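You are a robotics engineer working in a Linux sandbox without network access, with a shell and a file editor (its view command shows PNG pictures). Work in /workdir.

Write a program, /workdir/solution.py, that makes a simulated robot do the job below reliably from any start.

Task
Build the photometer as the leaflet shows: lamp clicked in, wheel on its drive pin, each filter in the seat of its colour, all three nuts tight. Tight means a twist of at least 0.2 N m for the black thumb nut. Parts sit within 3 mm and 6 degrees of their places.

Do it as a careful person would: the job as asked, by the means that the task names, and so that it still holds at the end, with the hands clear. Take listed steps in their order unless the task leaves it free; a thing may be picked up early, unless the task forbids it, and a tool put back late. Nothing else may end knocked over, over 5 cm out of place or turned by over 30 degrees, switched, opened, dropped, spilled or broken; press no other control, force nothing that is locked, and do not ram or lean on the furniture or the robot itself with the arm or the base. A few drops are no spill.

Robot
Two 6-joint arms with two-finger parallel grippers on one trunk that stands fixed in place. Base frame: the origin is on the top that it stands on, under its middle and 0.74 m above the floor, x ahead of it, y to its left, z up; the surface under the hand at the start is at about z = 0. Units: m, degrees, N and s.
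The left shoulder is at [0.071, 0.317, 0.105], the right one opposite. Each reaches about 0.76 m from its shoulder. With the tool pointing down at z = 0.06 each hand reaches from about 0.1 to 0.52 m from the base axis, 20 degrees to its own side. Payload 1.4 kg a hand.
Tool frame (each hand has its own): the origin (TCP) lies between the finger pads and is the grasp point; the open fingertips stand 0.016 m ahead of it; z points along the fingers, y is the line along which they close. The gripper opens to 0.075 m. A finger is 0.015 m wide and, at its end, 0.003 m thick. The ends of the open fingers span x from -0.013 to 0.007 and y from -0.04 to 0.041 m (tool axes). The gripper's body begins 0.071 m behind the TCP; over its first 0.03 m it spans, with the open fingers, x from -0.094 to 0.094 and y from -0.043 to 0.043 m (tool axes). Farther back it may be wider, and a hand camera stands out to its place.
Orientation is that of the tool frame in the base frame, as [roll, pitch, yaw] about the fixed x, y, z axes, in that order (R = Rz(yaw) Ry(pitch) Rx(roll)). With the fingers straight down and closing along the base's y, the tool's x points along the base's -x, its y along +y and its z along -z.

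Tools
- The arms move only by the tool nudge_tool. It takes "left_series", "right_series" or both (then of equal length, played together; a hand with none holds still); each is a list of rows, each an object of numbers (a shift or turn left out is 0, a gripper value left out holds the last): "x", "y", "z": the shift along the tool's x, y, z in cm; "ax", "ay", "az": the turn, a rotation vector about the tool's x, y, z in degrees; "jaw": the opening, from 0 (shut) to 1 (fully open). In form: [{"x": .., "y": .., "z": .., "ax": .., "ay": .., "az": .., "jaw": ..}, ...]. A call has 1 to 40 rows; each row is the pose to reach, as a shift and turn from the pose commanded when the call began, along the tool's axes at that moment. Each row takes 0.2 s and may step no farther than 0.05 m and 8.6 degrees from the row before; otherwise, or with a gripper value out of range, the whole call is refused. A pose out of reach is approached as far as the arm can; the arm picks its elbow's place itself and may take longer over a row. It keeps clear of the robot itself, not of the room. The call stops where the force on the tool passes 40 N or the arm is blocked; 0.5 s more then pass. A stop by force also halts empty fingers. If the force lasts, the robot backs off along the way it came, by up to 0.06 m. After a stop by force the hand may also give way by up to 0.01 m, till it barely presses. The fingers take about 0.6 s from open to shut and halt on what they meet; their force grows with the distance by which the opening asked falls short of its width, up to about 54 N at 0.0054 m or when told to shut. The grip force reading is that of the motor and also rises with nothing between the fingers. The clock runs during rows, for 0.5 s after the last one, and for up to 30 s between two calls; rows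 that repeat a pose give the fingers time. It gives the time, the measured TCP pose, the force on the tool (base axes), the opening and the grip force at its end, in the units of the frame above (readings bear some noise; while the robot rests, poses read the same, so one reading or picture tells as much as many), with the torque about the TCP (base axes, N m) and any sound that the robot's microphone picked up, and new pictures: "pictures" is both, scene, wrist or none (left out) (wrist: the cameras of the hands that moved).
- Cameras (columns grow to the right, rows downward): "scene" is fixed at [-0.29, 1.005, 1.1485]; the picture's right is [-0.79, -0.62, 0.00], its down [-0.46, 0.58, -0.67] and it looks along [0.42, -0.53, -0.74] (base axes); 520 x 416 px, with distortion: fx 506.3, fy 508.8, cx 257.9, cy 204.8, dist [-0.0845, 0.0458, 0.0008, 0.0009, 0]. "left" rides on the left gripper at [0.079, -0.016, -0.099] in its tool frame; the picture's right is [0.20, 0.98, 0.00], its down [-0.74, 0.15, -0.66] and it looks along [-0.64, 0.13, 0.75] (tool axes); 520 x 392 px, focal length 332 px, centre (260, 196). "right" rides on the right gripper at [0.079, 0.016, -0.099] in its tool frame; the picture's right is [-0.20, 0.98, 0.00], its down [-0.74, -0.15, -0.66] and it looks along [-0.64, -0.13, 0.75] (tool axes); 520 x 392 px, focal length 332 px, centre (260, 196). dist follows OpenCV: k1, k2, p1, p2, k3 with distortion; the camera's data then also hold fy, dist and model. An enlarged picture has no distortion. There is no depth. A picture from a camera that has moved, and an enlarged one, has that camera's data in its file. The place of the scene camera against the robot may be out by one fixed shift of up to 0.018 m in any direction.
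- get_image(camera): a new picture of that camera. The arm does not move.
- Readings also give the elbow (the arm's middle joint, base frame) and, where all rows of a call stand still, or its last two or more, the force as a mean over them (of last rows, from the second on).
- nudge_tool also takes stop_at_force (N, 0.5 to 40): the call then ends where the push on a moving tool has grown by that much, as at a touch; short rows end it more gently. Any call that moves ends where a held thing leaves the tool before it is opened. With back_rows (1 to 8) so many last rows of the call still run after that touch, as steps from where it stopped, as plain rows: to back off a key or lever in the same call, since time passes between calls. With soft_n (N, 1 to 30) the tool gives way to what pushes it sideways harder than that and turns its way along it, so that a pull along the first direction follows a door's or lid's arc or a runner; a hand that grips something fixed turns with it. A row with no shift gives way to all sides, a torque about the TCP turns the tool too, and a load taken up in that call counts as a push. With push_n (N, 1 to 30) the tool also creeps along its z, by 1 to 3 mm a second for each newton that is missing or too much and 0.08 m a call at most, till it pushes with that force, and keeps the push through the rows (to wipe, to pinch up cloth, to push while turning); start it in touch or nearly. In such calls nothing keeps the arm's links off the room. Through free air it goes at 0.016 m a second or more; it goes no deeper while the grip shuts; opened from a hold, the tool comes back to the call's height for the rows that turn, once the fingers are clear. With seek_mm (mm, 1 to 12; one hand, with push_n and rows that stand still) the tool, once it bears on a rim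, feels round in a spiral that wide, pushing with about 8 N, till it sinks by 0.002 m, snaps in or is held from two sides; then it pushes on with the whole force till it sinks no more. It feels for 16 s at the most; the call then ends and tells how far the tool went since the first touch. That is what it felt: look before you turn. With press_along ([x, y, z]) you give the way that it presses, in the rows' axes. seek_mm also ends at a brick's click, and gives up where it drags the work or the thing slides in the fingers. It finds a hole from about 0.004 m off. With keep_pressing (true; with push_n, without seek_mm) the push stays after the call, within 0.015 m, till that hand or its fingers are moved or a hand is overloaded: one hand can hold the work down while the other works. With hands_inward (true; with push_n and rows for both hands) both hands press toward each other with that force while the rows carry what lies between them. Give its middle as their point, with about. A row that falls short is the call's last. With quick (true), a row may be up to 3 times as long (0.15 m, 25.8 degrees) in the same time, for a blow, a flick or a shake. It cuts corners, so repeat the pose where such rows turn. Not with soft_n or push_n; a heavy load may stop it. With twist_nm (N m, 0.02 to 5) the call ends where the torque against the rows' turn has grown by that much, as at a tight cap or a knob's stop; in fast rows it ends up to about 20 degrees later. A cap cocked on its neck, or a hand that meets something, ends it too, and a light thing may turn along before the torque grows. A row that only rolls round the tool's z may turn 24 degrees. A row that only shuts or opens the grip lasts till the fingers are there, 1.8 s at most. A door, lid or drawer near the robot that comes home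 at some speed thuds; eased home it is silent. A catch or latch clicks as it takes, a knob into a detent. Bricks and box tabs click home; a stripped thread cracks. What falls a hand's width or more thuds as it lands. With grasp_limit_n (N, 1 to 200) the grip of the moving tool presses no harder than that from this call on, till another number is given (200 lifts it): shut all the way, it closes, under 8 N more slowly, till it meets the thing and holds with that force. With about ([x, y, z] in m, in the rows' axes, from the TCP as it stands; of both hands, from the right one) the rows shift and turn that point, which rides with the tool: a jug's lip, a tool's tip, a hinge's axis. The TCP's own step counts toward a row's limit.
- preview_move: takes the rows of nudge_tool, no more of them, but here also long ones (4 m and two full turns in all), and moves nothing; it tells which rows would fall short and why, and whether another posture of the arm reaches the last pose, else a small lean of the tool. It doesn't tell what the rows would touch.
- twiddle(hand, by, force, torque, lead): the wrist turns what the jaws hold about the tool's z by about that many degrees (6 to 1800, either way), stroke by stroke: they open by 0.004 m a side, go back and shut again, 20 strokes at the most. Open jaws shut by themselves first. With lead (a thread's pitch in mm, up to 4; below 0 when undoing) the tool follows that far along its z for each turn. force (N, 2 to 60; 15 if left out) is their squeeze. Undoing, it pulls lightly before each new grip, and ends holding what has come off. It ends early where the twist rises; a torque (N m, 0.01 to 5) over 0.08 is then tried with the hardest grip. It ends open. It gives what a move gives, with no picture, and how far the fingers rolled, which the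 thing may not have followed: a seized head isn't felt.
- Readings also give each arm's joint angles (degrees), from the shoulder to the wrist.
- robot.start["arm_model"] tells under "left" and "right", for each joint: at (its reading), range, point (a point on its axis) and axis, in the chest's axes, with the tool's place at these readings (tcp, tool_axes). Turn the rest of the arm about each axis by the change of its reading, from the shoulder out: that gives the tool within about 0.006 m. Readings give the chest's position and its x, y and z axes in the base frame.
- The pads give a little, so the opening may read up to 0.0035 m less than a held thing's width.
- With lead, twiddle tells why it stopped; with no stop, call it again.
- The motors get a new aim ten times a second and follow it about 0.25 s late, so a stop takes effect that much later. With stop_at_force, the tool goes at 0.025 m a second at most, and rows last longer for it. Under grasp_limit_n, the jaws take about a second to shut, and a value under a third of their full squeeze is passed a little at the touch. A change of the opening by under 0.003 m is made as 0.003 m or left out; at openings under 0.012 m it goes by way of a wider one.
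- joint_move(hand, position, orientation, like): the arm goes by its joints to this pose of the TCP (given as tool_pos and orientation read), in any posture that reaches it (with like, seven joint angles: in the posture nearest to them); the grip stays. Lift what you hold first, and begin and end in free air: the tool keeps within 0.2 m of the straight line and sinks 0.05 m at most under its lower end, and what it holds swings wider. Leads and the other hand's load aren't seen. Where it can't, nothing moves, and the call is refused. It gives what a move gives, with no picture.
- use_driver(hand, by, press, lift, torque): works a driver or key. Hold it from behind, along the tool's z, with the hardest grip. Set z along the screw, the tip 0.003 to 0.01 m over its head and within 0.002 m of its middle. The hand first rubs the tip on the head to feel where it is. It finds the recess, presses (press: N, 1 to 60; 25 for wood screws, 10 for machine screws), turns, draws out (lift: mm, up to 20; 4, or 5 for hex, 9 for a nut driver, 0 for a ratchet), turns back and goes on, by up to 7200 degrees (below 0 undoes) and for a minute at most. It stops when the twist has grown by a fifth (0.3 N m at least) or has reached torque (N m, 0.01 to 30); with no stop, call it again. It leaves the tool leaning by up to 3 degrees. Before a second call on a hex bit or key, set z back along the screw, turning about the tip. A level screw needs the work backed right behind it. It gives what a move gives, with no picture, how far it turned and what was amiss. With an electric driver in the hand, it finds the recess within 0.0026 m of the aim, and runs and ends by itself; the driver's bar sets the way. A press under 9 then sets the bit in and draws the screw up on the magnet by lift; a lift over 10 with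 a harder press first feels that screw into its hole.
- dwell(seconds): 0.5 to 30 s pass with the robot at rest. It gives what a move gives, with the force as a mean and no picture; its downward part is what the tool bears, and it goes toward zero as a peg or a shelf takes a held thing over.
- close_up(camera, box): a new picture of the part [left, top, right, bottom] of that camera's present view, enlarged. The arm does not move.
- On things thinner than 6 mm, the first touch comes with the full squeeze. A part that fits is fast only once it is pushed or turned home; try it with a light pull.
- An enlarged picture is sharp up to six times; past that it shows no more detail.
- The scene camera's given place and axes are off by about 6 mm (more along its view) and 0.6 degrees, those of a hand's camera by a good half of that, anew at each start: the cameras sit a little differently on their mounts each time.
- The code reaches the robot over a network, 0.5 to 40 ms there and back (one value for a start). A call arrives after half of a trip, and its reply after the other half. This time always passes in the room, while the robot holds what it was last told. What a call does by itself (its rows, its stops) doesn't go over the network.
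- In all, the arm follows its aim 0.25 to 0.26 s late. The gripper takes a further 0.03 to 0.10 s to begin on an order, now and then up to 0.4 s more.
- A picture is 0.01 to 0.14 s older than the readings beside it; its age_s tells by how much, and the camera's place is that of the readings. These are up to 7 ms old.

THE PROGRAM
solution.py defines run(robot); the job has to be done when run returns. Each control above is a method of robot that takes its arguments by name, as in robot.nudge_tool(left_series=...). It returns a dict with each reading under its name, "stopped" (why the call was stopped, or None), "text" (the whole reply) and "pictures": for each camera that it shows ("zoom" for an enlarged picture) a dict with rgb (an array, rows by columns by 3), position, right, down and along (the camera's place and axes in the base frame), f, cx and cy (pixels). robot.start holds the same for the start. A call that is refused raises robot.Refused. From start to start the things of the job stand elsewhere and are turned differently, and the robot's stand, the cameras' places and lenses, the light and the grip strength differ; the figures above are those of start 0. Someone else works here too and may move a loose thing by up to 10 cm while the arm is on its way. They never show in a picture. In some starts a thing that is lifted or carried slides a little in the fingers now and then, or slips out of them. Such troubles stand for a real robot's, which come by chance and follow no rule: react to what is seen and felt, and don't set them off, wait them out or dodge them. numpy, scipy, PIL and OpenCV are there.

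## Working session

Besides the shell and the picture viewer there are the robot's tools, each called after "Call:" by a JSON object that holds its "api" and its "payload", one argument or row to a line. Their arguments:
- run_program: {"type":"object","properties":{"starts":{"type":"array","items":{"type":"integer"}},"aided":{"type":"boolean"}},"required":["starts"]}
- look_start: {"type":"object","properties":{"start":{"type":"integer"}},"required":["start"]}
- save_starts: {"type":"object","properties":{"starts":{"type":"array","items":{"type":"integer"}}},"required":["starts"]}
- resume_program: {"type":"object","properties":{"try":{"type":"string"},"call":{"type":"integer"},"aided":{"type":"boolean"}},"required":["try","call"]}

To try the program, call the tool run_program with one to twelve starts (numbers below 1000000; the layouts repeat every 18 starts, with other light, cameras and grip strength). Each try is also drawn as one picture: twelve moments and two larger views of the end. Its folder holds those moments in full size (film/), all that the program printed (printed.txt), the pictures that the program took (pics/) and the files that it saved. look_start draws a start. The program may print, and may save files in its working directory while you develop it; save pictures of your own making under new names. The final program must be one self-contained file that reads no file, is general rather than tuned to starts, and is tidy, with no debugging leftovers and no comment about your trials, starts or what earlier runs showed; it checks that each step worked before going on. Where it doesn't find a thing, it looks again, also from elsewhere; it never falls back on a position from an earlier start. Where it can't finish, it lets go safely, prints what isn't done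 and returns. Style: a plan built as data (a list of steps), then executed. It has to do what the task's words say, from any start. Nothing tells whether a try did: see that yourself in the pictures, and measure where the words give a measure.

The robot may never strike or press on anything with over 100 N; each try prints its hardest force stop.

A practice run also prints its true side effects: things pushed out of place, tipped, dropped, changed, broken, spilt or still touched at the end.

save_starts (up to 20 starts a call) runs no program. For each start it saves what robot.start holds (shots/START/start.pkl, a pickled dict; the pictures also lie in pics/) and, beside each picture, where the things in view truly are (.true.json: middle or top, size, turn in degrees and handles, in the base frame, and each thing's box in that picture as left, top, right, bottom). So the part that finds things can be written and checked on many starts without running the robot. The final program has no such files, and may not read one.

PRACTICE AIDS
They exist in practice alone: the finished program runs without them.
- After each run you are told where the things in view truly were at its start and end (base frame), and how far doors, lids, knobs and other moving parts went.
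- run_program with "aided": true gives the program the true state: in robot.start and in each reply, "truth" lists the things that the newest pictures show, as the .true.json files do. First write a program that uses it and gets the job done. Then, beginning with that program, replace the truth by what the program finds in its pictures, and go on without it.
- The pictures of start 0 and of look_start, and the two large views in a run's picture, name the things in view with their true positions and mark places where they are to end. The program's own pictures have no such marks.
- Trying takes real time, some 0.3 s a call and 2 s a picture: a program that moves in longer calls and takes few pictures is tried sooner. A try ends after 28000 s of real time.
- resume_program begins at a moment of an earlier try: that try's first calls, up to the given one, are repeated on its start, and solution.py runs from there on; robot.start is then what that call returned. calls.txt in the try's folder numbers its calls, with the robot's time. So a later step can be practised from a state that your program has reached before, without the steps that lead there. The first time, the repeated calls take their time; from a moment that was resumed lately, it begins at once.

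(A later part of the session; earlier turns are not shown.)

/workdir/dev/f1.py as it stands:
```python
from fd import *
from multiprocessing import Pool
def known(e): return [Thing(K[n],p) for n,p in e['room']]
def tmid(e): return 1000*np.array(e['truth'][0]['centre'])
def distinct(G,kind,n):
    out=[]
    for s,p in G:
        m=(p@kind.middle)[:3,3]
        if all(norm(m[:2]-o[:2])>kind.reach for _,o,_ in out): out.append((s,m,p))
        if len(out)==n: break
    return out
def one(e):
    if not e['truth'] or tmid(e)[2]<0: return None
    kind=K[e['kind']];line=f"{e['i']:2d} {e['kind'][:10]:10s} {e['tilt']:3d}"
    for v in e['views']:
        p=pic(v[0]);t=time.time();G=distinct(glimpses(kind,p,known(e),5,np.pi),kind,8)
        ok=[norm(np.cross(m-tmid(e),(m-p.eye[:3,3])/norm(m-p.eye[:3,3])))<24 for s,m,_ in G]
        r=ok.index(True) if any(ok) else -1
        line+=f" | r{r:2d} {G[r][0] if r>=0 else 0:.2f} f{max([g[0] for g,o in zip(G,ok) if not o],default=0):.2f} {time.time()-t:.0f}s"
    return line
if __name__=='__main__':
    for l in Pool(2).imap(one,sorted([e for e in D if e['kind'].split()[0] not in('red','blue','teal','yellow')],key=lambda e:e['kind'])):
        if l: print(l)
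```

```bash
cd /workdir/dev; cat src/50_plan* src/70_builder* src/90_run*
```

```text
# ------------------------------------------------------------------ the plan

@dataclass(eq=False)
class Step:
    """One part and where it goes."""
    kind: Kind
    guide: Kind  # the piece of the photometer on which its place lies
    at: tuple  # where its foot comes to lie on the guide
    travel: float  # how far it slides down from the first touch
    stop: float = 0  # how far above its place it comes to rest before it is fastened
    fastening: str = ""  # "click" or "screw"
    ledge: float = 0  # how far above its place it may catch on the way down
    askew: float = 90 * DEG  # how far off its length the fingers may close, for the camera to see both its ends


PLAN = [
    Step(PLUG, BASE, (*STUD, 32), 6, 4, "click"),
    Step(DIFFUSER, BASE, (*STUD, 37.3), 11),
    Step(WHEEL, BASE, (*SPINDLE, 56), 32),
    Step(NUT, WHEEL, (0, 0, 20), 12, 8.5, "screw"),
    *[Step(FILTERS[colour], WHEEL, (*at, 4), 5) for colour, at in SEATS.items()],
    *[Step(SPACER, BASE, (*at, 32), 68) for at in POSTS],
    Step(BRIDGE, BASE, (*STUD, 80), 20, ledge=6, askew=25 * DEG),
    *[Step(NUT, BASE, (*at, 88), 12, 8.5, "screw") for at in POSTS],
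    Step(VIAL, BRIDGE, (0, 0, 8), 16),
    Step(HOOD, BRIDGE, (0, 0, 8), 53, ledge=16),
]


# --------------------------------------------------------------------- grips

TILTS = np.arange(-40, 41, 5) * DEG  # about the line along which the fingers close; above zero the camera sinks
ALL_TILTS = np.arange(-180, 180, 5) * DEG
HEADINGS = np.arange(0, 360, 10) * DEG
STROKE = 35 * DEG  # how far the hand must be able to turn a nut to either side of its heading
PLAY = 8  # room between each finger and a part that it is about to take


def grip_poses(kind, tilts=TILTS):
    """The tool in the frame of a part that it holds, for each tilt and heading."""
    poses = turn(0, np.pi) @ turn(1, tilts) @ shift(z=-12)
    lowest = carried(poses, np.array([(-5, 0, 16.3), (6.3, 0, 16.3)]))[..., 2].min(1)
    heights = np.where(abs(tilts) < 46 * DEG, kind.grip[1] - lowest, min(kind.grip[1] + 4, kind.height - 8))
    return turn(2, HEADINGS) @ (shift(z=heights) @ poses)[:, None]


def effort(arm, pose, grips, lift, opening, things, stroke=0.0):
    """For each tilt and heading of the grips, how awkward it is to hold a part at the pose and up to the lift above it."""
    moves = [(0, 0), (lift / 2, 0), (lift, 0)] + [(z, angle) for z in (0, 12) for angle in (-stroke, stroke) if stroke]
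    tools = np.stack([shift(z=z) @ pose @ turn(2, angle) @ grips for z, angle in moves], -3)
    room = joint_room(arm.calibration.joints(tools)).min(-1) / DEG
    cost, able = np.full(room.shape, np.inf), (room > 1.5) & (tools[..., 0, 2, 2] < -0.5)
    upper = hand_points(opening, arm.side)[:, 2] < 0
    for tilt in np.flatnonzero(able.any(1)):
        gaps = arm.gaps(tools[tilt, able[tilt]], things, opening, with_held=False).min(1).clip(0)
        rated = 4 / room[tilt, able[tilt]] + 4 / (gaps.min(1) + 1) + 15 / (gaps[:, upper].min(1) + 1)
        cost[tilt, able[tilt]] = np.where(gaps.min(1) > 0.5, rated, np.inf)
    return cost


@dataclass
class Carry:
    """How one arm takes a part from where it is to where it goes."""
    cost: float
    arm: Arm
    grip: np.ndarray  # the tool in the part's frame
    spin: float = None  # its turn about its own axis beyond that of its place; None if it is to be set down first


def best_carry(arm, kind, taking, putting):
    """The easiest carry, given the effort at both ends."""
    apart = HEADINGS[None] - HEADINGS[:, None]
    allowed = abs(wrapped(apart, kind.period)) < DEG if kind.period else np.ones(apart.shape, bool)
    cost = (taking[:, :, None] + putting[:, None, :] + np.where(allowed, 0, np.inf)
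            + (TILTS[:, None, None] / (20 * DEG)) ** 2)
    tilt, first, second = np.unravel_index(cost.argmin(), cost.shape)
    return Carry(cost.min(), arm, grip_poses(kind)[tilt, first], apart[first, second])


# ------------------------------------------------------------------ building

SQUEEZE = 40  # newtons
PITCH = 1.25
TIGHT = 0.42  # newton metres as they are read, the wrist's own friction included
GAP = 14  # how far over its first touch a part is lined up


class Builder(Scout):
    """Carries out the steps."""

    def __init__(self, robot):
        super().__init__(robot)
        self.random = np.random.default_rng(0)
        self.unrest = 0.0  # how far to stray from the easiest grip, so that a new attempt differs from the last

    # ---- taking

    def seated(self, thing, step):
        """Whether the part needs no more than to be fastened or checked where it is."""
        offset = inv(self.target(step)) @ thing.pose
        return (norm(offset[:2, 3]) < 3 and lean_of(offset) < 8 * DEG
                and offset[2, 3] < (step.travel + 2 if step.fastening else 2.5))

    def taking(self, arm, thing, tilts=TILTS):
        opening = thing.kind.grip[0] + 2 * PLAY * arm.caution
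        pose = shift(z=max(0, FLOOR - thing.points[:, 2].min())) @ thing.pose
        return (effort(arm, pose, grip_poses(thing.kind, tilts), 25, opening, self.room(thing))
                + self.unrest * self.random.random(len(HEADINGS)))

    def putting(self, arm, step, without=None):
        cost = effort(arm, self.target(step), grip_poses(step.kind), step.travel + GAP, step.kind.grip[0] + PLAY,
                      self.room(without), STROKE * (step.fastening == "screw"))
        return np.where(abs(wrapped(HEADINGS, np.pi)) < step.askew + DEG, cost, np.inf)

    def carries(self, arm, thing, step):
        """The easiest ways for the arm to take the part: straight to its place, and to the table first."""
        fallen = lean_of(thing.pose) > 25 * DEG and not thing.kind.period
        tilts = ALL_TILTS if fallen else TILTS
        taking = self.taking(arm, thing, tilts)
        cost = taking + abs(tilts[:, None]) / (5 * DEG)
        yield Carry(200 + cost.min(), arm, grip_poses(thing.kind, tilts)[np.unravel_index(cost.argmin(), cost.shape)])
        if self.seated(thing, step):
            both = taking + self.putting(arm, step, thing) - 100
            yield best_carry(arm, thing.kind, both, both)
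        elif not fallen:
            yield best_carry(arm, thing.kind, taking, self.putting(arm, step, thing))

    def choose(self, step):
        """The loose part for the step and the easiest way to carry it."""
        parts = [thing for thing in self.loose if thing.kind is step.kind]
        for thing in parts:
            if self.seated(thing, step) and not thing.kind.period:
                thing.pose = shift(*thing.place) @ turn(2, yaw_of(self.target(step)))
        for caution in (1.0, 0.65, 0.35):
            for arm in self.arms:
                arm.caution = caution
            options = [(thing, carry) for thing in parts for arm in self.arms for carry in self.carries(arm, thing, step)]
            thing, carry = min(options, key=lambda option: option[1].cost + (option[1].arm is not self.arm))
            if carry.cost < np.inf:
                return thing, carry
        thing.lost = True
        raise Trouble(f"neither hand can get at the {step.kind.name}")

    def take(self, thing, carry):
        arm, kind = carry.arm, thing.kind
        depth = thing.points[:, 2].max() - (thing.pose @ carry.grip @ shift(z=16))[2, 3]

        def over(gap):
            return arm.raised(thing.pose @ carry.grip, depth + gap)

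        self.take_turn(arm)
        arm.travel(over(max(25, 80 - kind.height)), self.room(), kind.grip[0] + 2 * PLAY * arm.caution)
        arm.rest()
        self.look_round(thing)
        self.look_closely(thing)
        arm.move(arm.calibration.tool(over(10)))
        arm.move(arm.calibration.tool(over(6)))
        self.look_closely(thing)
        arm.move(shift(z=4) @ thing.pose @ carry.grip, 6)
        if arm.settle(thing.pose @ carry.grip, 1.2, tries=3) > 4:
            raise Trouble(f"the fingers do not get round the {kind.name}")
        arm.set_fingers(0, grasp_limit_n=SQUEEZE)
        arm.held = Thing(kind, inv(arm.tool) @ thing.pose)
        arm.held.pose[1, 3] -= (arm.held.pose @ carry.grip @ shift(z=12))[1, 3]
        self.loose.remove(thing)
        arm.check_grip()

    # ---- putting

    def see_guide(self, step, pictures, part, error):
        """The place for the step as these pictures show it: by all that is built, and then by its guide alone."""
        guide = self.piece(step.guide)
        spread = slack(error, (error / 5, error / 5, 0.5), shift(*step.at))
        seen = fit(joined(self.built, guide.pose), guide.pose, spread, pictures, [part.solid], 1.5)
        if not seen.good(0.45, 40):
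            raise Trouble(f"the {guide.kind.name} is not seen")
        if step.guide is not BASE:
            others = [thing.solid for thing in self.built + [part] if thing is not guide]
            alone = fit(guide.kind.shape, seen.pose, slack(0.7, (0.2, 0.2, 1.5)), pictures, others, 1.5)
            if alone.good(0.6, 50):
                if step.guide is WHEEL:
                    self.turn_wheel(yaw_of(inv(seen.pose) @ alone.pose))
                seen = alone
        return seen.pose @ shift(*step.at)

    def turn_wheel(self, angle):
        """Notes that the wheel has turned, with its filters, in the play that its drive pin leaves."""
        wheel = self.piece(WHEEL).pose
        for thing in self.built:
            if thing.kind in (WHEEL, *FILTERS.values()):
                thing.pose = wheel @ turn(2, angle) @ inv(wheel) @ thing.pose

    def line_up(self, step, spin, error, sag=2.5):
        """Looks at the held part and at the guide, and returns the part's place as this arm sees it."""
        arm, held = self.arm, self.arm.held
        part = Thing(held.kind, arm.tool @ held.pose)
        entry = Thing(held.kind, shift(z=step.travel) @ self.target(step))
        wide, close = arm.look(), arm.close_up(np.vstack([part.points, entry.points]))
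        pads, fits = inv(held.pose) @ shift(z=10), []
        for slide in (error, 5):
            fits.append(fit(part.kind.shape, part.pose, slack((slide, 0.5, slide), (0.7, 2 * slide, 1), pads), [close],
                            [thing.solid for thing in self.built], 0.7))
            if fits[-1].good(0.55):
                break
        laid = fits[-1] if fits[-1].quality > fits[0].quality + 0.1 else fits[0]
        if not laid.good(0.35):
            raise Trouble(f"the {part.kind.name} is not seen in the hand")
        part.pose = laid.pose if part.kind.period else laid.pose @ turn(2, -twist_of(inv(part.pose) @ laid.pose)[5])
        held.pose = inv(arm.tool) @ part.pose
        return self.see_guide(step, [wide, close], part, sag) @ turn(2, spin)

    def hover(self, step, spin):
        """Brings the held part down in stages to just over its first touch, lining it up. Returns its place."""
        arm, place = self.arm, self.target(step) @ turn(2, spin)

        def tool(gap):
            return shift(z=step.travel + gap) @ place @ inv(arm.held.pose)

        arm.move(tool(GAP), 6)
        seen = self.line_up(step, spin, 2)
        if arm.gaps(tool(step.stop - step.travel), self.room(), arm.opening + PLAY, with_held=False).min() < -2:
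            raise Trouble(f"the {step.kind.name} has slid too far in the fingers")
        place = seen
        arm.move(tool(10), 4)
        place = self.line_up(step, spin, 0.7)
        arm.move(tool(7), 4)
        arm.move(tool(4), 4)
        return place

    def height(self, step):
        """How far above its place the held part is seen to be."""
        arm = self.arm
        place = self.line_up(step, 0, 1, 3)
        return (inv(place) @ arm.tool @ arm.held.pose)[2, 3]

    def lower(self, pose, ledge=0):
        """Takes the held part down toward the pose, as far as it goes under a light push."""
        arm, goal = self.arm, pose @ inv(self.arm.held.pose)
        for stage in [ledge + 7, ledge + 4] * (ledge > 0) + [-1.5] * 3:
            height = arm.tool[2, 3] - goal[2, 3]
            if height > stage + 2:
                above = shift(z=max(stage + 1, height - 3)) @ goal
                rows = [*arm.line(arm.tool, above, 4), *arm.line(above, shift(z=stage) @ goal, 4)]
                if not arm.play([*rows, rows[-1]], stop_at_force=16) or arm.push > 8:
                    break

    def wiggle(self, pose):
        """Circles the held part round the pose, pressing lightly, so that it slips off a ledge."""
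        count = np.arange(24)
        radius, angle = np.minimum(0.5 * (count + 1), 0.7 * count[::-1]).clip(max=2.5), count * np.pi / 4
        parts = (shift(radius * np.cos(angle), radius * np.sin(angle), -7) @ pose
                 @ turn(2, radius * 0.5 * DEG * np.sin(2 * angle / 3)))
        self.arm.play(self.arm.calibration.joints(parts @ inv(self.arm.held.pose)), touching=True)

    def insert(self, step, spin):
        """Lowers the part, and lines it up afresh as long as it stays on a rim. Returns its place."""
        for _ in range(5):
            place = self.hover(step, spin)
            self.lower(shift(z=step.stop) @ place, step.ledge)
            height = self.height(step)
            for _ in range(3):
                if step.ledge and 1.2 < height < step.ledge + 3:
                    self.wiggle(shift(z=height) @ place)
                    self.lower(place)
                    height = self.height(step)
            if height < step.stop + 2.2:
                return place
        raise Trouble(f"the {step.kind.name} does not go in")

    def click(self, step, place):
        """Presses the part on, harder and harder, till it is heard to snap."""
        arm, seat = self.arm, place @ inv(self.arm.held.pose)
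        for depth in range(0, 20, 2):
            if not any(each.snapped for each in self.arms) and arm.push < 32:
                arm.play([arm.calibration.joints(shift(z=-depth) @ seat)], touching=True)
        arm.play(arm.line(arm.aimed, shift(z=-1) @ seat, 3), touching=True)
        if not any(each.snapped for each in self.arms):
            raise Trouble(f"the {step.kind.name} did not click")

    def screw(self, step, place):
        """Runs the nut down stroke by stroke and tightens it."""
        arm, opening = self.arm, step.kind.grip[0] + PLAY
        grip, height = inv(arm.held.pose), min(self.height(step), step.stop)
        angles = np.arange(-90, 91, 5) * DEG
        tools = np.array([shift(z=z) @ place @ turn(2, angles) @ grip for z in (0, step.stop)])
        fine = ((joint_room(arm.calibration.joints(tools)) > DEG)
                & (arm.gaps(tools, self.room(), opening, with_held=False).min(-1) > 0)).all(0)
        low = min(angles[(angles < 0) & ~fine].max(initial=-95 * DEG) + 5 * DEG, -20 * DEG)
        high = max(angles[(angles > 0) & ~fine].min(initial=95 * DEG) - 5 * DEG, 20 * DEG)

        def heading():
            return yaw_of(inv(place) @ arm.tool @ inv(grip))

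        def arc(start, end, stride):
            angles = np.linspace(start, end, int(abs(end - start) / (stride * DEG)) + 2)[1:]
            return list(arm.calibration.joints(shift(z=height) @ place @ turn(2, angles) @ grip))

        def regrip(end, squeeze):
            here, back = arc(heading(), heading(), 8), arc(heading(), end, 16)
            arm.play(here * 2 + back + back[-1:] * 2, [opening] * (len(back) + 3) + [0], touching=True, quick=True,
                     grasp_limit_n=squeeze)
            arm.check_grip()

        def tight():
            regrip(min(high, low + 60 * DEG), 200)
            for row in arc(heading(), max(low, heading() - 35 * DEG), 1.2):
                arm.play([row], touching=True)
                if arm.twist > TIGHT:
                    return True
            return False

        for stroke in range(int(2 * step.stop / PITCH * 2 * np.pi / (high - low))):
            start = heading()
            free = arm.play(arc(start, low, 7.5 if height > 2.2 else 4.5), touching=True, twist_nm=0.25)
            height = max(0, height - PITCH * (start - heading()) / (2 * np.pi))
            if not free or stroke % 4 == 3:
                height = min(self.height(step), step.stop)
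            if not free and height < 2.5 and tight():
                return
            regrip(high, SQUEEZE)
        raise Trouble(f"the {step.kind.name} does not get tight")

    def let_go(self):
        """Opens the fingers and draws them up clear of the part, which counts as lost till it is seen again."""
        arm, kind = self.arm, self.arm.held.kind
        part = Thing(kind, arm.tool @ arm.held.pose, lost=True)
        arm.held = None
        self.loose.append(part)
        arm.play([arm.joints], touching=True)
        arm.set_fingers(max(arm.opening, kind.grip[0]) + PLAY)
        arm.move(arm.calibration.tool(arm.raised(arm.tool, kind.height - kind.grip[1] + 8)), 5)
        return part

    def check(self, step, part, spin):
        """Looks whether the part stands in its place, and notes it as built."""
        arm, seated = self.arm, Thing(step.kind, self.target(step) @ turn(2, spin))
        arm.set_fingers(max(40, arm.opening))
        wide, close = arm.look(), arm.close_up(seated.points)
        place = self.see_guide(step, [wide, close], seated, 2.5) @ turn(2, spin)
        laid = fit(step.kind.shape, place, slack((0.7, 0.7, 2), (1.5, 1.5, 2)), [close],
                   [thing.solid for thing in self.built], 1)
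        miss = twist_of(inv(place) @ laid.pose)
        tilt = norm(miss[3:5])
        if not laid.good(0.35) or norm(miss[:3]) > 2.5 or tilt > 4 * DEG or miss[2] + step.kind.radius * tilt > 3:
            raise Trouble(f"the {step.kind.name} is not in its place")
        if step.kind.period:
            seated.pose = seated.pose @ shift(*miss[:2]) @ turn(2, miss[5])
        self.loose.remove(part)
        self.built.append(seated)

    def bare_spots(self, kind):
        """Points of the table with room for such a part all round, the nearest to the hand first."""
        room = 5 * cv2.distanceTransform(self.bare, cv2.DIST_L2, 3)
        spots = TABLE[::6, ::6][room[::6, ::6] > kind.radius + 20]
        spots = spots[(spots[:, 0] > 130) & (spots[:, 0] < DEPTH + 50)]
        for thing in self.room():
            spots = spots[thing.distance(spots + (0, 0, 2)) > kind.radius + 45]
        return spots[np.argsort(norm(spots - self.arm.tool[:3, 3], axis=1))]

    def resting_place(self, step):
        """A pose for the held part on the bare table, as upright as may be, from which it can go to its place."""
        arm, held, kind = self.arm, self.arm.held, step.kind
        tilts = wrapped(np.arctan2(held.pose[0, 2], -held.pose[2, 2]) + ALL_TILTS)
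        tools = turn(2, HEADINGS) @ (turn(0, np.pi) @ turn(1, tilts[abs(tilts) < 58 * DEG]))[:, None]
        parts = tools @ held.pose
        feet = shift(-parts[..., 0, 3], -parts[..., 1, 3], -carried(parts, kind.shape.points)[..., 2].min(-1))
        tools, parts = feet @ tools, feet @ parts
        putting, options = [self.putting(each, step) for each in self.arms], []
        for spot in self.bare_spots(kind):
            cost = effort(arm, shift(*spot), tools, 25, kind.grip[0] + PLAY, self.room()) + lean_of(parts) / (3 * DEG)
            if cost.min() < np.inf:
                taking = [self.taking(each, Thing(kind, shift(*spot))) for each in self.arms]
                onward = [min(best_carry(each, kind, np.roll(first, -turns, 1), second).cost
                              for each, first, second in zip(self.arms, taking, putting))
                          for turns in range(len(HEADINGS) if kind.period else 1)]
                cost += np.take(onward, np.round(yaw_of(parts) / HEADINGS[1]).astype(int), mode="wrap")
            if cost.min() < np.inf:
                options.append((cost.min(), shift(*spot) @ parts[np.unravel_index(cost.argmin(), cost.shape)]))
            if len(options) == 8:
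                break
        if not options:
            raise Stuck(f"there is no room to set the {kind.name} down")
        return min(options, key=lambda option: option[0])[1]

    def set_down(self, step):
        pose = self.resting_place(step)
        self.arm.convey(shift(z=12) @ pose, self.room())
        self.arm.settle(shift(z=6) @ pose @ inv(self.arm.held.pose), 2, tries=2)
        self.lower(pose)
        self.let_go()

    def attempt(self, step):
        """Tries the step from whatever state the last attempt has left. Tells whether the part is in its place."""
        if self.arm.held:
            self.set_down(step) if self.arm.grips else self.let_go()
        for thing in self.loose:
            if thing.lost:
                self.search(thing, step)
        thing, carry = self.choose(step)
        seated = self.seated(thing, step)
        self.take(thing, carry)
        if carry.spin is None and not seated:
            return False
        if seated:
            spin = yaw_of(inv(self.target(step)) @ thing.pose)
        else:
            spin = carry.spin
            self.arm.convey(shift(z=step.travel + GAP) @ self.target(step) @ turn(2, spin), self.room())
            place = self.insert(step, spin)
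        try:
            if step.fastening:
                getattr(self, step.fastening)(step, self.line_up(step, spin, 2) if seated else place)
        finally:
            part = self.let_go()
        self.check(step, part, spin)
        return True


# ------------------------------------------------------------------- the job

def persist(robot, builder, action, *arguments):
    """Repeats an action till it tells that it has worked."""
    for count in range(12):
        builder.unrest = min(count, 4)
        try:
            if action(*arguments):
                return
        except (Trouble, robot.Refused) as trouble:
            print(f"Trying again: {trouble}.")
    raise Stuck("too many attempts have failed")


def withdraw(robot, builder, step):
    """Puts down what a hand still holds, and takes both hands out of the way."""
    actions = [lambda: builder.arm.held and builder.arm.grips and builder.set_down(step),
               lambda: builder.arm.held and builder.let_go(),
               lambda: builder.park(builder.arm)]
    for action in actions:
        try:
            action()
        except (Trouble, Stuck, robot.Refused) as trouble:
            print(f"While withdrawing: {trouble}.")


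def run(robot):
    builder, to_do = Builder(robot), list(PLAN)
    try:
        persist(robot, builder, builder.get_bearings)
        while to_do:
            persist(robot, builder, builder.attempt, to_do[0])
            to_do.pop(0)
        print("The photometer is built.")
    except Stuck as reason:
        print(f"Stopped, because {reason}. Not put in: {', '.join(step.kind.name for step in to_do)}.")
    withdraw(robot, builder, to_do[0] if to_do else None)
```

```bash
cd /workdir/dev; cat hooks.py; cat ed.py
```

```text
"""development hooks: log calls, fits and overlays"""
import numpy as np,time,os,pickle,cv2,inspect,re
np.set_printoptions(precision=1,suppress=True,linewidth=200)
class Dev:
    def __init__(s,robot,M,overlays=True):
        s.r=robot;s.M=M;s.Refused=robot.Refused;s.start=robot.start;s.f=open('log.txt','w',buffering=1);s.n=0;s.t=0;s.k=0;s.t0=time.time();s.truth={};s.calls=[];os.makedirs('ov',exist_ok=True);s.keep(robot.start)
        fit0=M.fit;names={id(k.shape):k.name for k in [M.BASE]+[st.kind for st in M.PLAN]}
        def fit(shape,guess,spread,pictures,others=(),margin=2.0):
            F=fit0(shape,guess,spread,pictures,others,margin);who=inspect.stack(0)[1].function
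            if who not in('sightings','find_base','add_fingers') or (who=='find_base' and F.quality>.6):
                d=M.twist_of(M.inv(guess)@F.pose);d[:3]=F.pose[:3,3]-guess[:3,3];d[3:]/=M.DEG;s.k+=1
                s.say(f'  fit{s.k} {who} {names.get(id(shape),'guide')} q{F.quality:.2f} n{F.count} at{F.pose[:3,3]} d{d}')
                if overlays and who!='find_base':
                    ims=[]
                    for p in pictures:
                        im=p.data['rgb'].copy()
                        for x,y in M.Outline(p,shape,F.pose,others,margin).pixels: cv2.circle(im,(int(round(x)),int(round(y))),1,(255,0,255),-1)
                        ims.append(cv2.resize(im,(520,392)))
                    cv2.imwrite(f'ov/{s.k}.jpg',np.hstack(ims)[...,::-1]);pickle.dump((names.get(id(shape)),guess,spread,[(p.eye,p.hand[1],p.hand[0].blocks,p.grey,dict(p.data,rgb=cv2.imencode('.png',p.data['rgb'])[1])) for p in pictures],[(names.get(id(a)),b) for a,b in others],margin),open(f'ov/{s.k}.pkl','wb'))
            return F
        M.fit=fit
    def say(s,*a): print(*a,file=s.f)
    def keep(s,o):
        for t in o.get('truth') or []: s.truth[t['name'],tuple(t['centre'])]=t
    def __getattr__(s,n):
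        f=getattr(s.r,n)
        def g(**k):
            o=f(**k);s.n+=1;s.t=o.get('time_s',s.t);s.last=o;s.keep(o);who=[x.function for x in inspect.stack(0)[1:4]]
            h=k.get('hand') or ('left' if 'left_series' in k else 'right' if 'right_series' in k else None)
            if h:
                rows=k.get(h+'_series');ex={a:b for a,b in k.items() if 'series' not in a and a!='hand'}
                odd=[l for l in o["text"].split("\n") if l and not re.match(r"(left|right|chest |time_s|truth)",l.strip())]
                s.say(f"#{s.n} {s.t:.0f}s {h[0]} {'<'.join(w for w in who if w!='play')} {len(rows) if rows else n} p{1000*np.array(o[h+'_tool_pos'])} F{np.array(o[h+'_wrist_force'])} T{np.round(o[h+'_ft_torque'],2).tolist()} o{1000*o[h+'_opening']:.1f}",ex or '',*[l[:300] for l in odd])
            return o
        return g

def names(M): return {k.name:k for k in [M.BASE,M.POLE,M.SHOULDER,M.PILLAR]+[st.kind for st in M.PLAN]}
def save(r,b,tag,extra=None):
    pk=lambda L:[(t.kind.name,t.pose,t.lost) for t in L]
    st=dict(n=r.n,start=r.start,arms=[(a.calibration,a.grey,a.aim,a.held and (a.held.kind.name,a.held.pose),a.snapped) for a in b.arms],
        arm=b.arms.index(b.arm),bare=b.bare,extra=extra,**{n:pk(getattr(b,n)) for n in('built','loose','fixed','misses')})
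    os.makedirs('ck',exist_ok=True);pickle.dump(st,open(f'ck/{tag}.pkl','wb'));r.say(f'== checkpoint {tag} call {r.n} t={r.t:.0f} wall={time.time()-r.t0:.0f}')
def load(r,M,path):
    st=pickle.load(open('/workdir/runs/'+path,'rb'));now=r.start;r.start=st['start'];r.n=st['n'];b=M.Builder(r);K=names(M)
    for a,(c,g,aim,h,sn) in zip(b.arms,st['arms']):
        a.calibration,a.chain,a.grey,a.aim,a.reply,a.snapped=c,c.chain,g,aim,now,sn;a.held=h and M.Thing(K[h[0]],h[1])
    for n in('built','loose','fixed','misses'): setattr(b,n,[M.Thing(K[k],p,l) for k,p,l in st[n]])
    b.arm=b.arms[st['arm']];b.bare=st['bare']
    return b,st['extra']
def drive(robot,M,resume=None,until=99,overlays=True):
    """M.run with logging and checkpoints"""
    import traceback,sys
    r=Dev(robot,M,overlays);B0=M.Builder;att0=B0.attempt;count={};first=0
    if resume:
        b,first=load(r,M,resume);b.get_bearings=lambda:True;M.Builder=lambda robot:b
    plan=list(M.PLAN);M.PLAN[:]=plan[first:] if resume else plan
    def attempt(b,step):
        i=plan.index(step);k=count[i]=count.get(i,-1)+1
        if i>=until: return True
        save(r,b,f'{i}_{k}',i);r.say('STEP',i,k,step.kind.name)
        try: return att0(b,step)
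        except Exception as e:
            where='<'.join(f.name for f in traceback.extract_tb(sys.exc_info()[2])[:0:-1]);r.say('!!',i,k,repr(e),where);print(f'[{i}.{k} call {r.n} {where}]',end=' ');raise
    B0.attempt=attempt
    try: M.run(r)
    finally: print(f't={r.t:.0f} wall={time.time()-r.t0:.0f} calls={r.n}')
def sub(path,old,new,count=1):
    path='/workdir/dev/src/'+path;s=open(path).read();assert old in s,(path,old[:60]);open(path,'w').write(s.replace(old,new,count))
def between(path,a,b,new):
    path='/workdir/dev/src/'+path;s=open(path).read();i=s.index(a);j=s.index(b,i) if b else len(s);open(path,'w').write(s[:i]+new+s[j:])
```

```bash
cd /workdir/dev; cat f3.py; cat fd.py; cat ../solution.py; cat off.py
```

```text
from f1 import *
def one(e):
    if not e['truth'] or tmid(e)[2]<0 or len(e['views'])<2: return None
    kind=K[e['kind']];P=[pic(v[1]) for v in e['views']];t=time.time();kn=[k for k in known(e) if norm(k.place[:2]-tmid(e)[:2])<200]
    R=[];m0=M.matched
    def mm(*a): R.append(m0(*a));return R[-1]
    M.matched=mm;F=recognised(kind,P,[],kn);M.matched=m0
    ev=lambda f:f.evidence
    R.sort(key=lambda f:-ev(f));s,B=R[0].quality,R[0].pose
    riv=next((f for f in R if f.pose[:3,2]@B[:3,2]<.7),Fit(B))
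    return e['i'],B,f"{e['i']:2d} {e['kind'][:10]:10s} true {e['tilt']:3d} got {lean_of(B)/DEG:3.0f} s{s:.2f}/{ev(R[0]):.1f} flip {riv.quality:.2f}/{ev(riv):.1f} dz{((B@kind.middle)[:3,3]-tmid(e))[2]:.0f} {time.time()-t:.0f}s"
if __name__=='__main__':
    out={}
    for l in Pool(2).imap(one,sorted([e for e in D if len(sys.argv)<2 or any(a in e['kind'] for a in sys.argv[1:])],key=lambda e:e['kind'].split()[-1])):
        if l: print(l[2]);out[l[0]]=l[1]
    import os
    old=pickle.load(open('fposes.pkl','rb')) if os.path.exists('fposes.pkl') else {};pickle.dump({**old,**out},open('fposes.pkl','wb'))
"""fallen-part dataset"""
import sys;sys.path.insert(0,'/workdir/dev')
import lib as M,pickle,cv2,numpy as np,hooks,glob,time
from lib import *
from mont import mont
K=hooks.names(M)
def pic(v):
    eye,tool,blocks,grey,d=v;h=Shape();h.blocks=blocks;return Picture(dict(d,rgb=cv2.imdecode(d['rgb'],1)),eye,(h,tool),grey)
D=[dict(e,run=f.split('/')[-2]) for f in sorted(glob.glob('/workdir/runs/031*/fallen.pkl')) for e in pickle.load(open(f,'rb'))]
for i,e in enumerate(D): e['i']=i;e['tilt']=e['truth'][0]['tilt'] if e['truth'] else -1
def label(im,t,size=(260,196)):
    im=cv2.resize(im,size,interpolation=cv2.INTER_AREA);cv2.putText(im,t,(3,14),0,.5,(255,255,0),1);return im
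import sys;sys.path.insert(0,'/workdir/dev')
import lib as M,hooks,pickle,traceback
from lib import *
NAME={PLUG:'brass lamp plug',DIFFUSER:'white lamp diffuser',SPACER:'spacer tube',BRIDGE:'blue vial bridge',NUT:'black thumb nut',WHEEL:'filter wheel',VIAL:'brown standard vial',HOOD:'black sensor hood',**{k:c+' colour filter' for c,k in FILTERS.items()}}
def pk(p): return (p.eye,p.hand[1],p.hand[0].blocks,p.grey,dict(p.data,rgb=cv2.imencode('.png',p.data['rgb'])[1]))
def run(robot):
    r=hooks.Dev(robot,M,False);b=Builder(r);b.get_bearings();hooks.save(r,b,'0_0',0)
    rng=np.random.default_rng(int(1e6*robot.start['left_tool_pos'][0]));L=b.arms[0];log=[];shown=set();done=[]
    order=[HOOD,VIAL,SPACER,FILTERS['white'],DIFFUSER,PLUG,NUT,FILTERS['red'],FILTERS['blue'],SPACER,NUT,FILTERS['teal'],FILTERS['yellow'],BRIDGE,WHEEL]
    for kind in order:
      try:
        step=next(s for s in PLAN if s.kind is kind)
        opts=[(next(b.carries(a,t,step)),t) for t in b.loose if t.kind is kind and not t.lost and t not in done for a in b.arms]
        c,t=min(opts,key=lambda o:o[0].cost+30*(o[0].arm is not L));arm=c.arm
        if c.cost==np.inf: continue
        try: b.take(t,c)
        except Trouble:
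            if arm.held: b.let_go()
            continue
        arm.move(arm.calibration.tool(arm.raised(arm.tool,50)))
        if arm is L and kind not in shown:
            shown.add(kind);arm.travel(np.array([100,0,70,-25,0,0])*DEG,b.room());arm.rest()
            d=robot.start['pictures']['scene'];u,v=Picture(d,camera_read(d)).project(arm.tool[None,:3,3])[0];w=60 if kind.period else 43
            u=np.clip(u,w,519-w);v=np.clip(v,w,415-w)
            z=r.close_up(camera='scene',box=[int(u-w),int(v-w*.8),int(u+w),int(v+w*.8)])['pictures']['zoom'];cv2.imwrite(f'under_{kind.name.replace(" ","_")}.png',z['rgb'][...,::-1])
        for _ in range(3000):
            base=b.piece(BASE).place
            p=np.r_[base[:2]+rng.uniform(-90,90,2),rng.uniform(90,150)] if rng.random()<.12 else np.r_[rng.uniform(150,400),arm.chain.axis[1]+rng.uniform(-280,280),rng.uniform(45,110)]
            T=shift(*p)@turn(2,rng.uniform(0,7))@turn(0,np.pi)@turn(1,rng.choice([-1,1])*rng.uniform(*((0,15) if kind.period else (40,75)))*DEG)
            q=arm.calibration.joints(T)
            if joint_room(q)>3*DEG and arm.gaps(T[None],b.room(),75).min()>8 and min(norm(o.place[:2]-p[:2])-o.kind.radius for o in b.loose)>25+kind.radius: break
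        arm.travel(q,b.room());arm.set_fingers(75);arm.held=None;r.dwell(seconds=2);b.park(arm)
        def truth(o): return [x for x in o.get('truth') or [] if x['name']==NAME[kind] and all(norm(1000*np.array(x['centre'][:2])-(k.pose@shift(z=k.kind.height/2))[:2,3])>22 for k in b.loose if k.kind is kind)]
        tr=truth(r.get_image(camera='scene'));pt=1000*np.array(tr[0]['centre']) if tr else p*[1,1,0.1]
        a=min(b.arms,key=lambda a:norm(a.chain.axis-pt[:2]));views=[]
        for stop in a.viewpoints(pt+np.r_[rng.uniform(-40,40,2),0],b.room(),3):
            b.take_turn(a);a.travel(stop,b.room(),75);a.rest();o=r.get_image(camera=a.side);tr=truth(o) or tr
            if tr: pt=1000*np.array(tr[0]['centre'])
            R=np.hypot(kind.radius,kind.height/2)+8
            views.append((pk(a.picture(o['pictures'][a.side])),pk(a.close_up(pt+R*np.vstack([np.eye(3),-np.eye(3)])))))
        log.append(dict(kind=kind.name,truth=tr,drop=p,views=views,room=[(k.kind.name,k.pose) for k in b.room() if not k.lost],bare=b.bare));pickle.dump(log,open('fallen.pkl','wb'))
        r.say('DROP',kind.name,p,tr)
        new=Thing(kind,shift(*pt[:2]));b.loose.append(new);done.append(new)
      except Exception as e:
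        print(kind.name,repr(e));r.say(traceback.format_exc())
        for a in b.arms:
            if a.held: a.set_fingers(75);a.held=None
"""offline builder from a checkpoint"""
import sys;sys.path.insert(0,'/workdir/dev')
import lib as M,hooks,pickle,numpy as np,time
from lib import *
class R: pass
def builder(path):
    r=R();r.start=pickle.load(open('/workdir/runs/'+path,'rb'))['start'];return hooks.load(r,M,path)[0]
```

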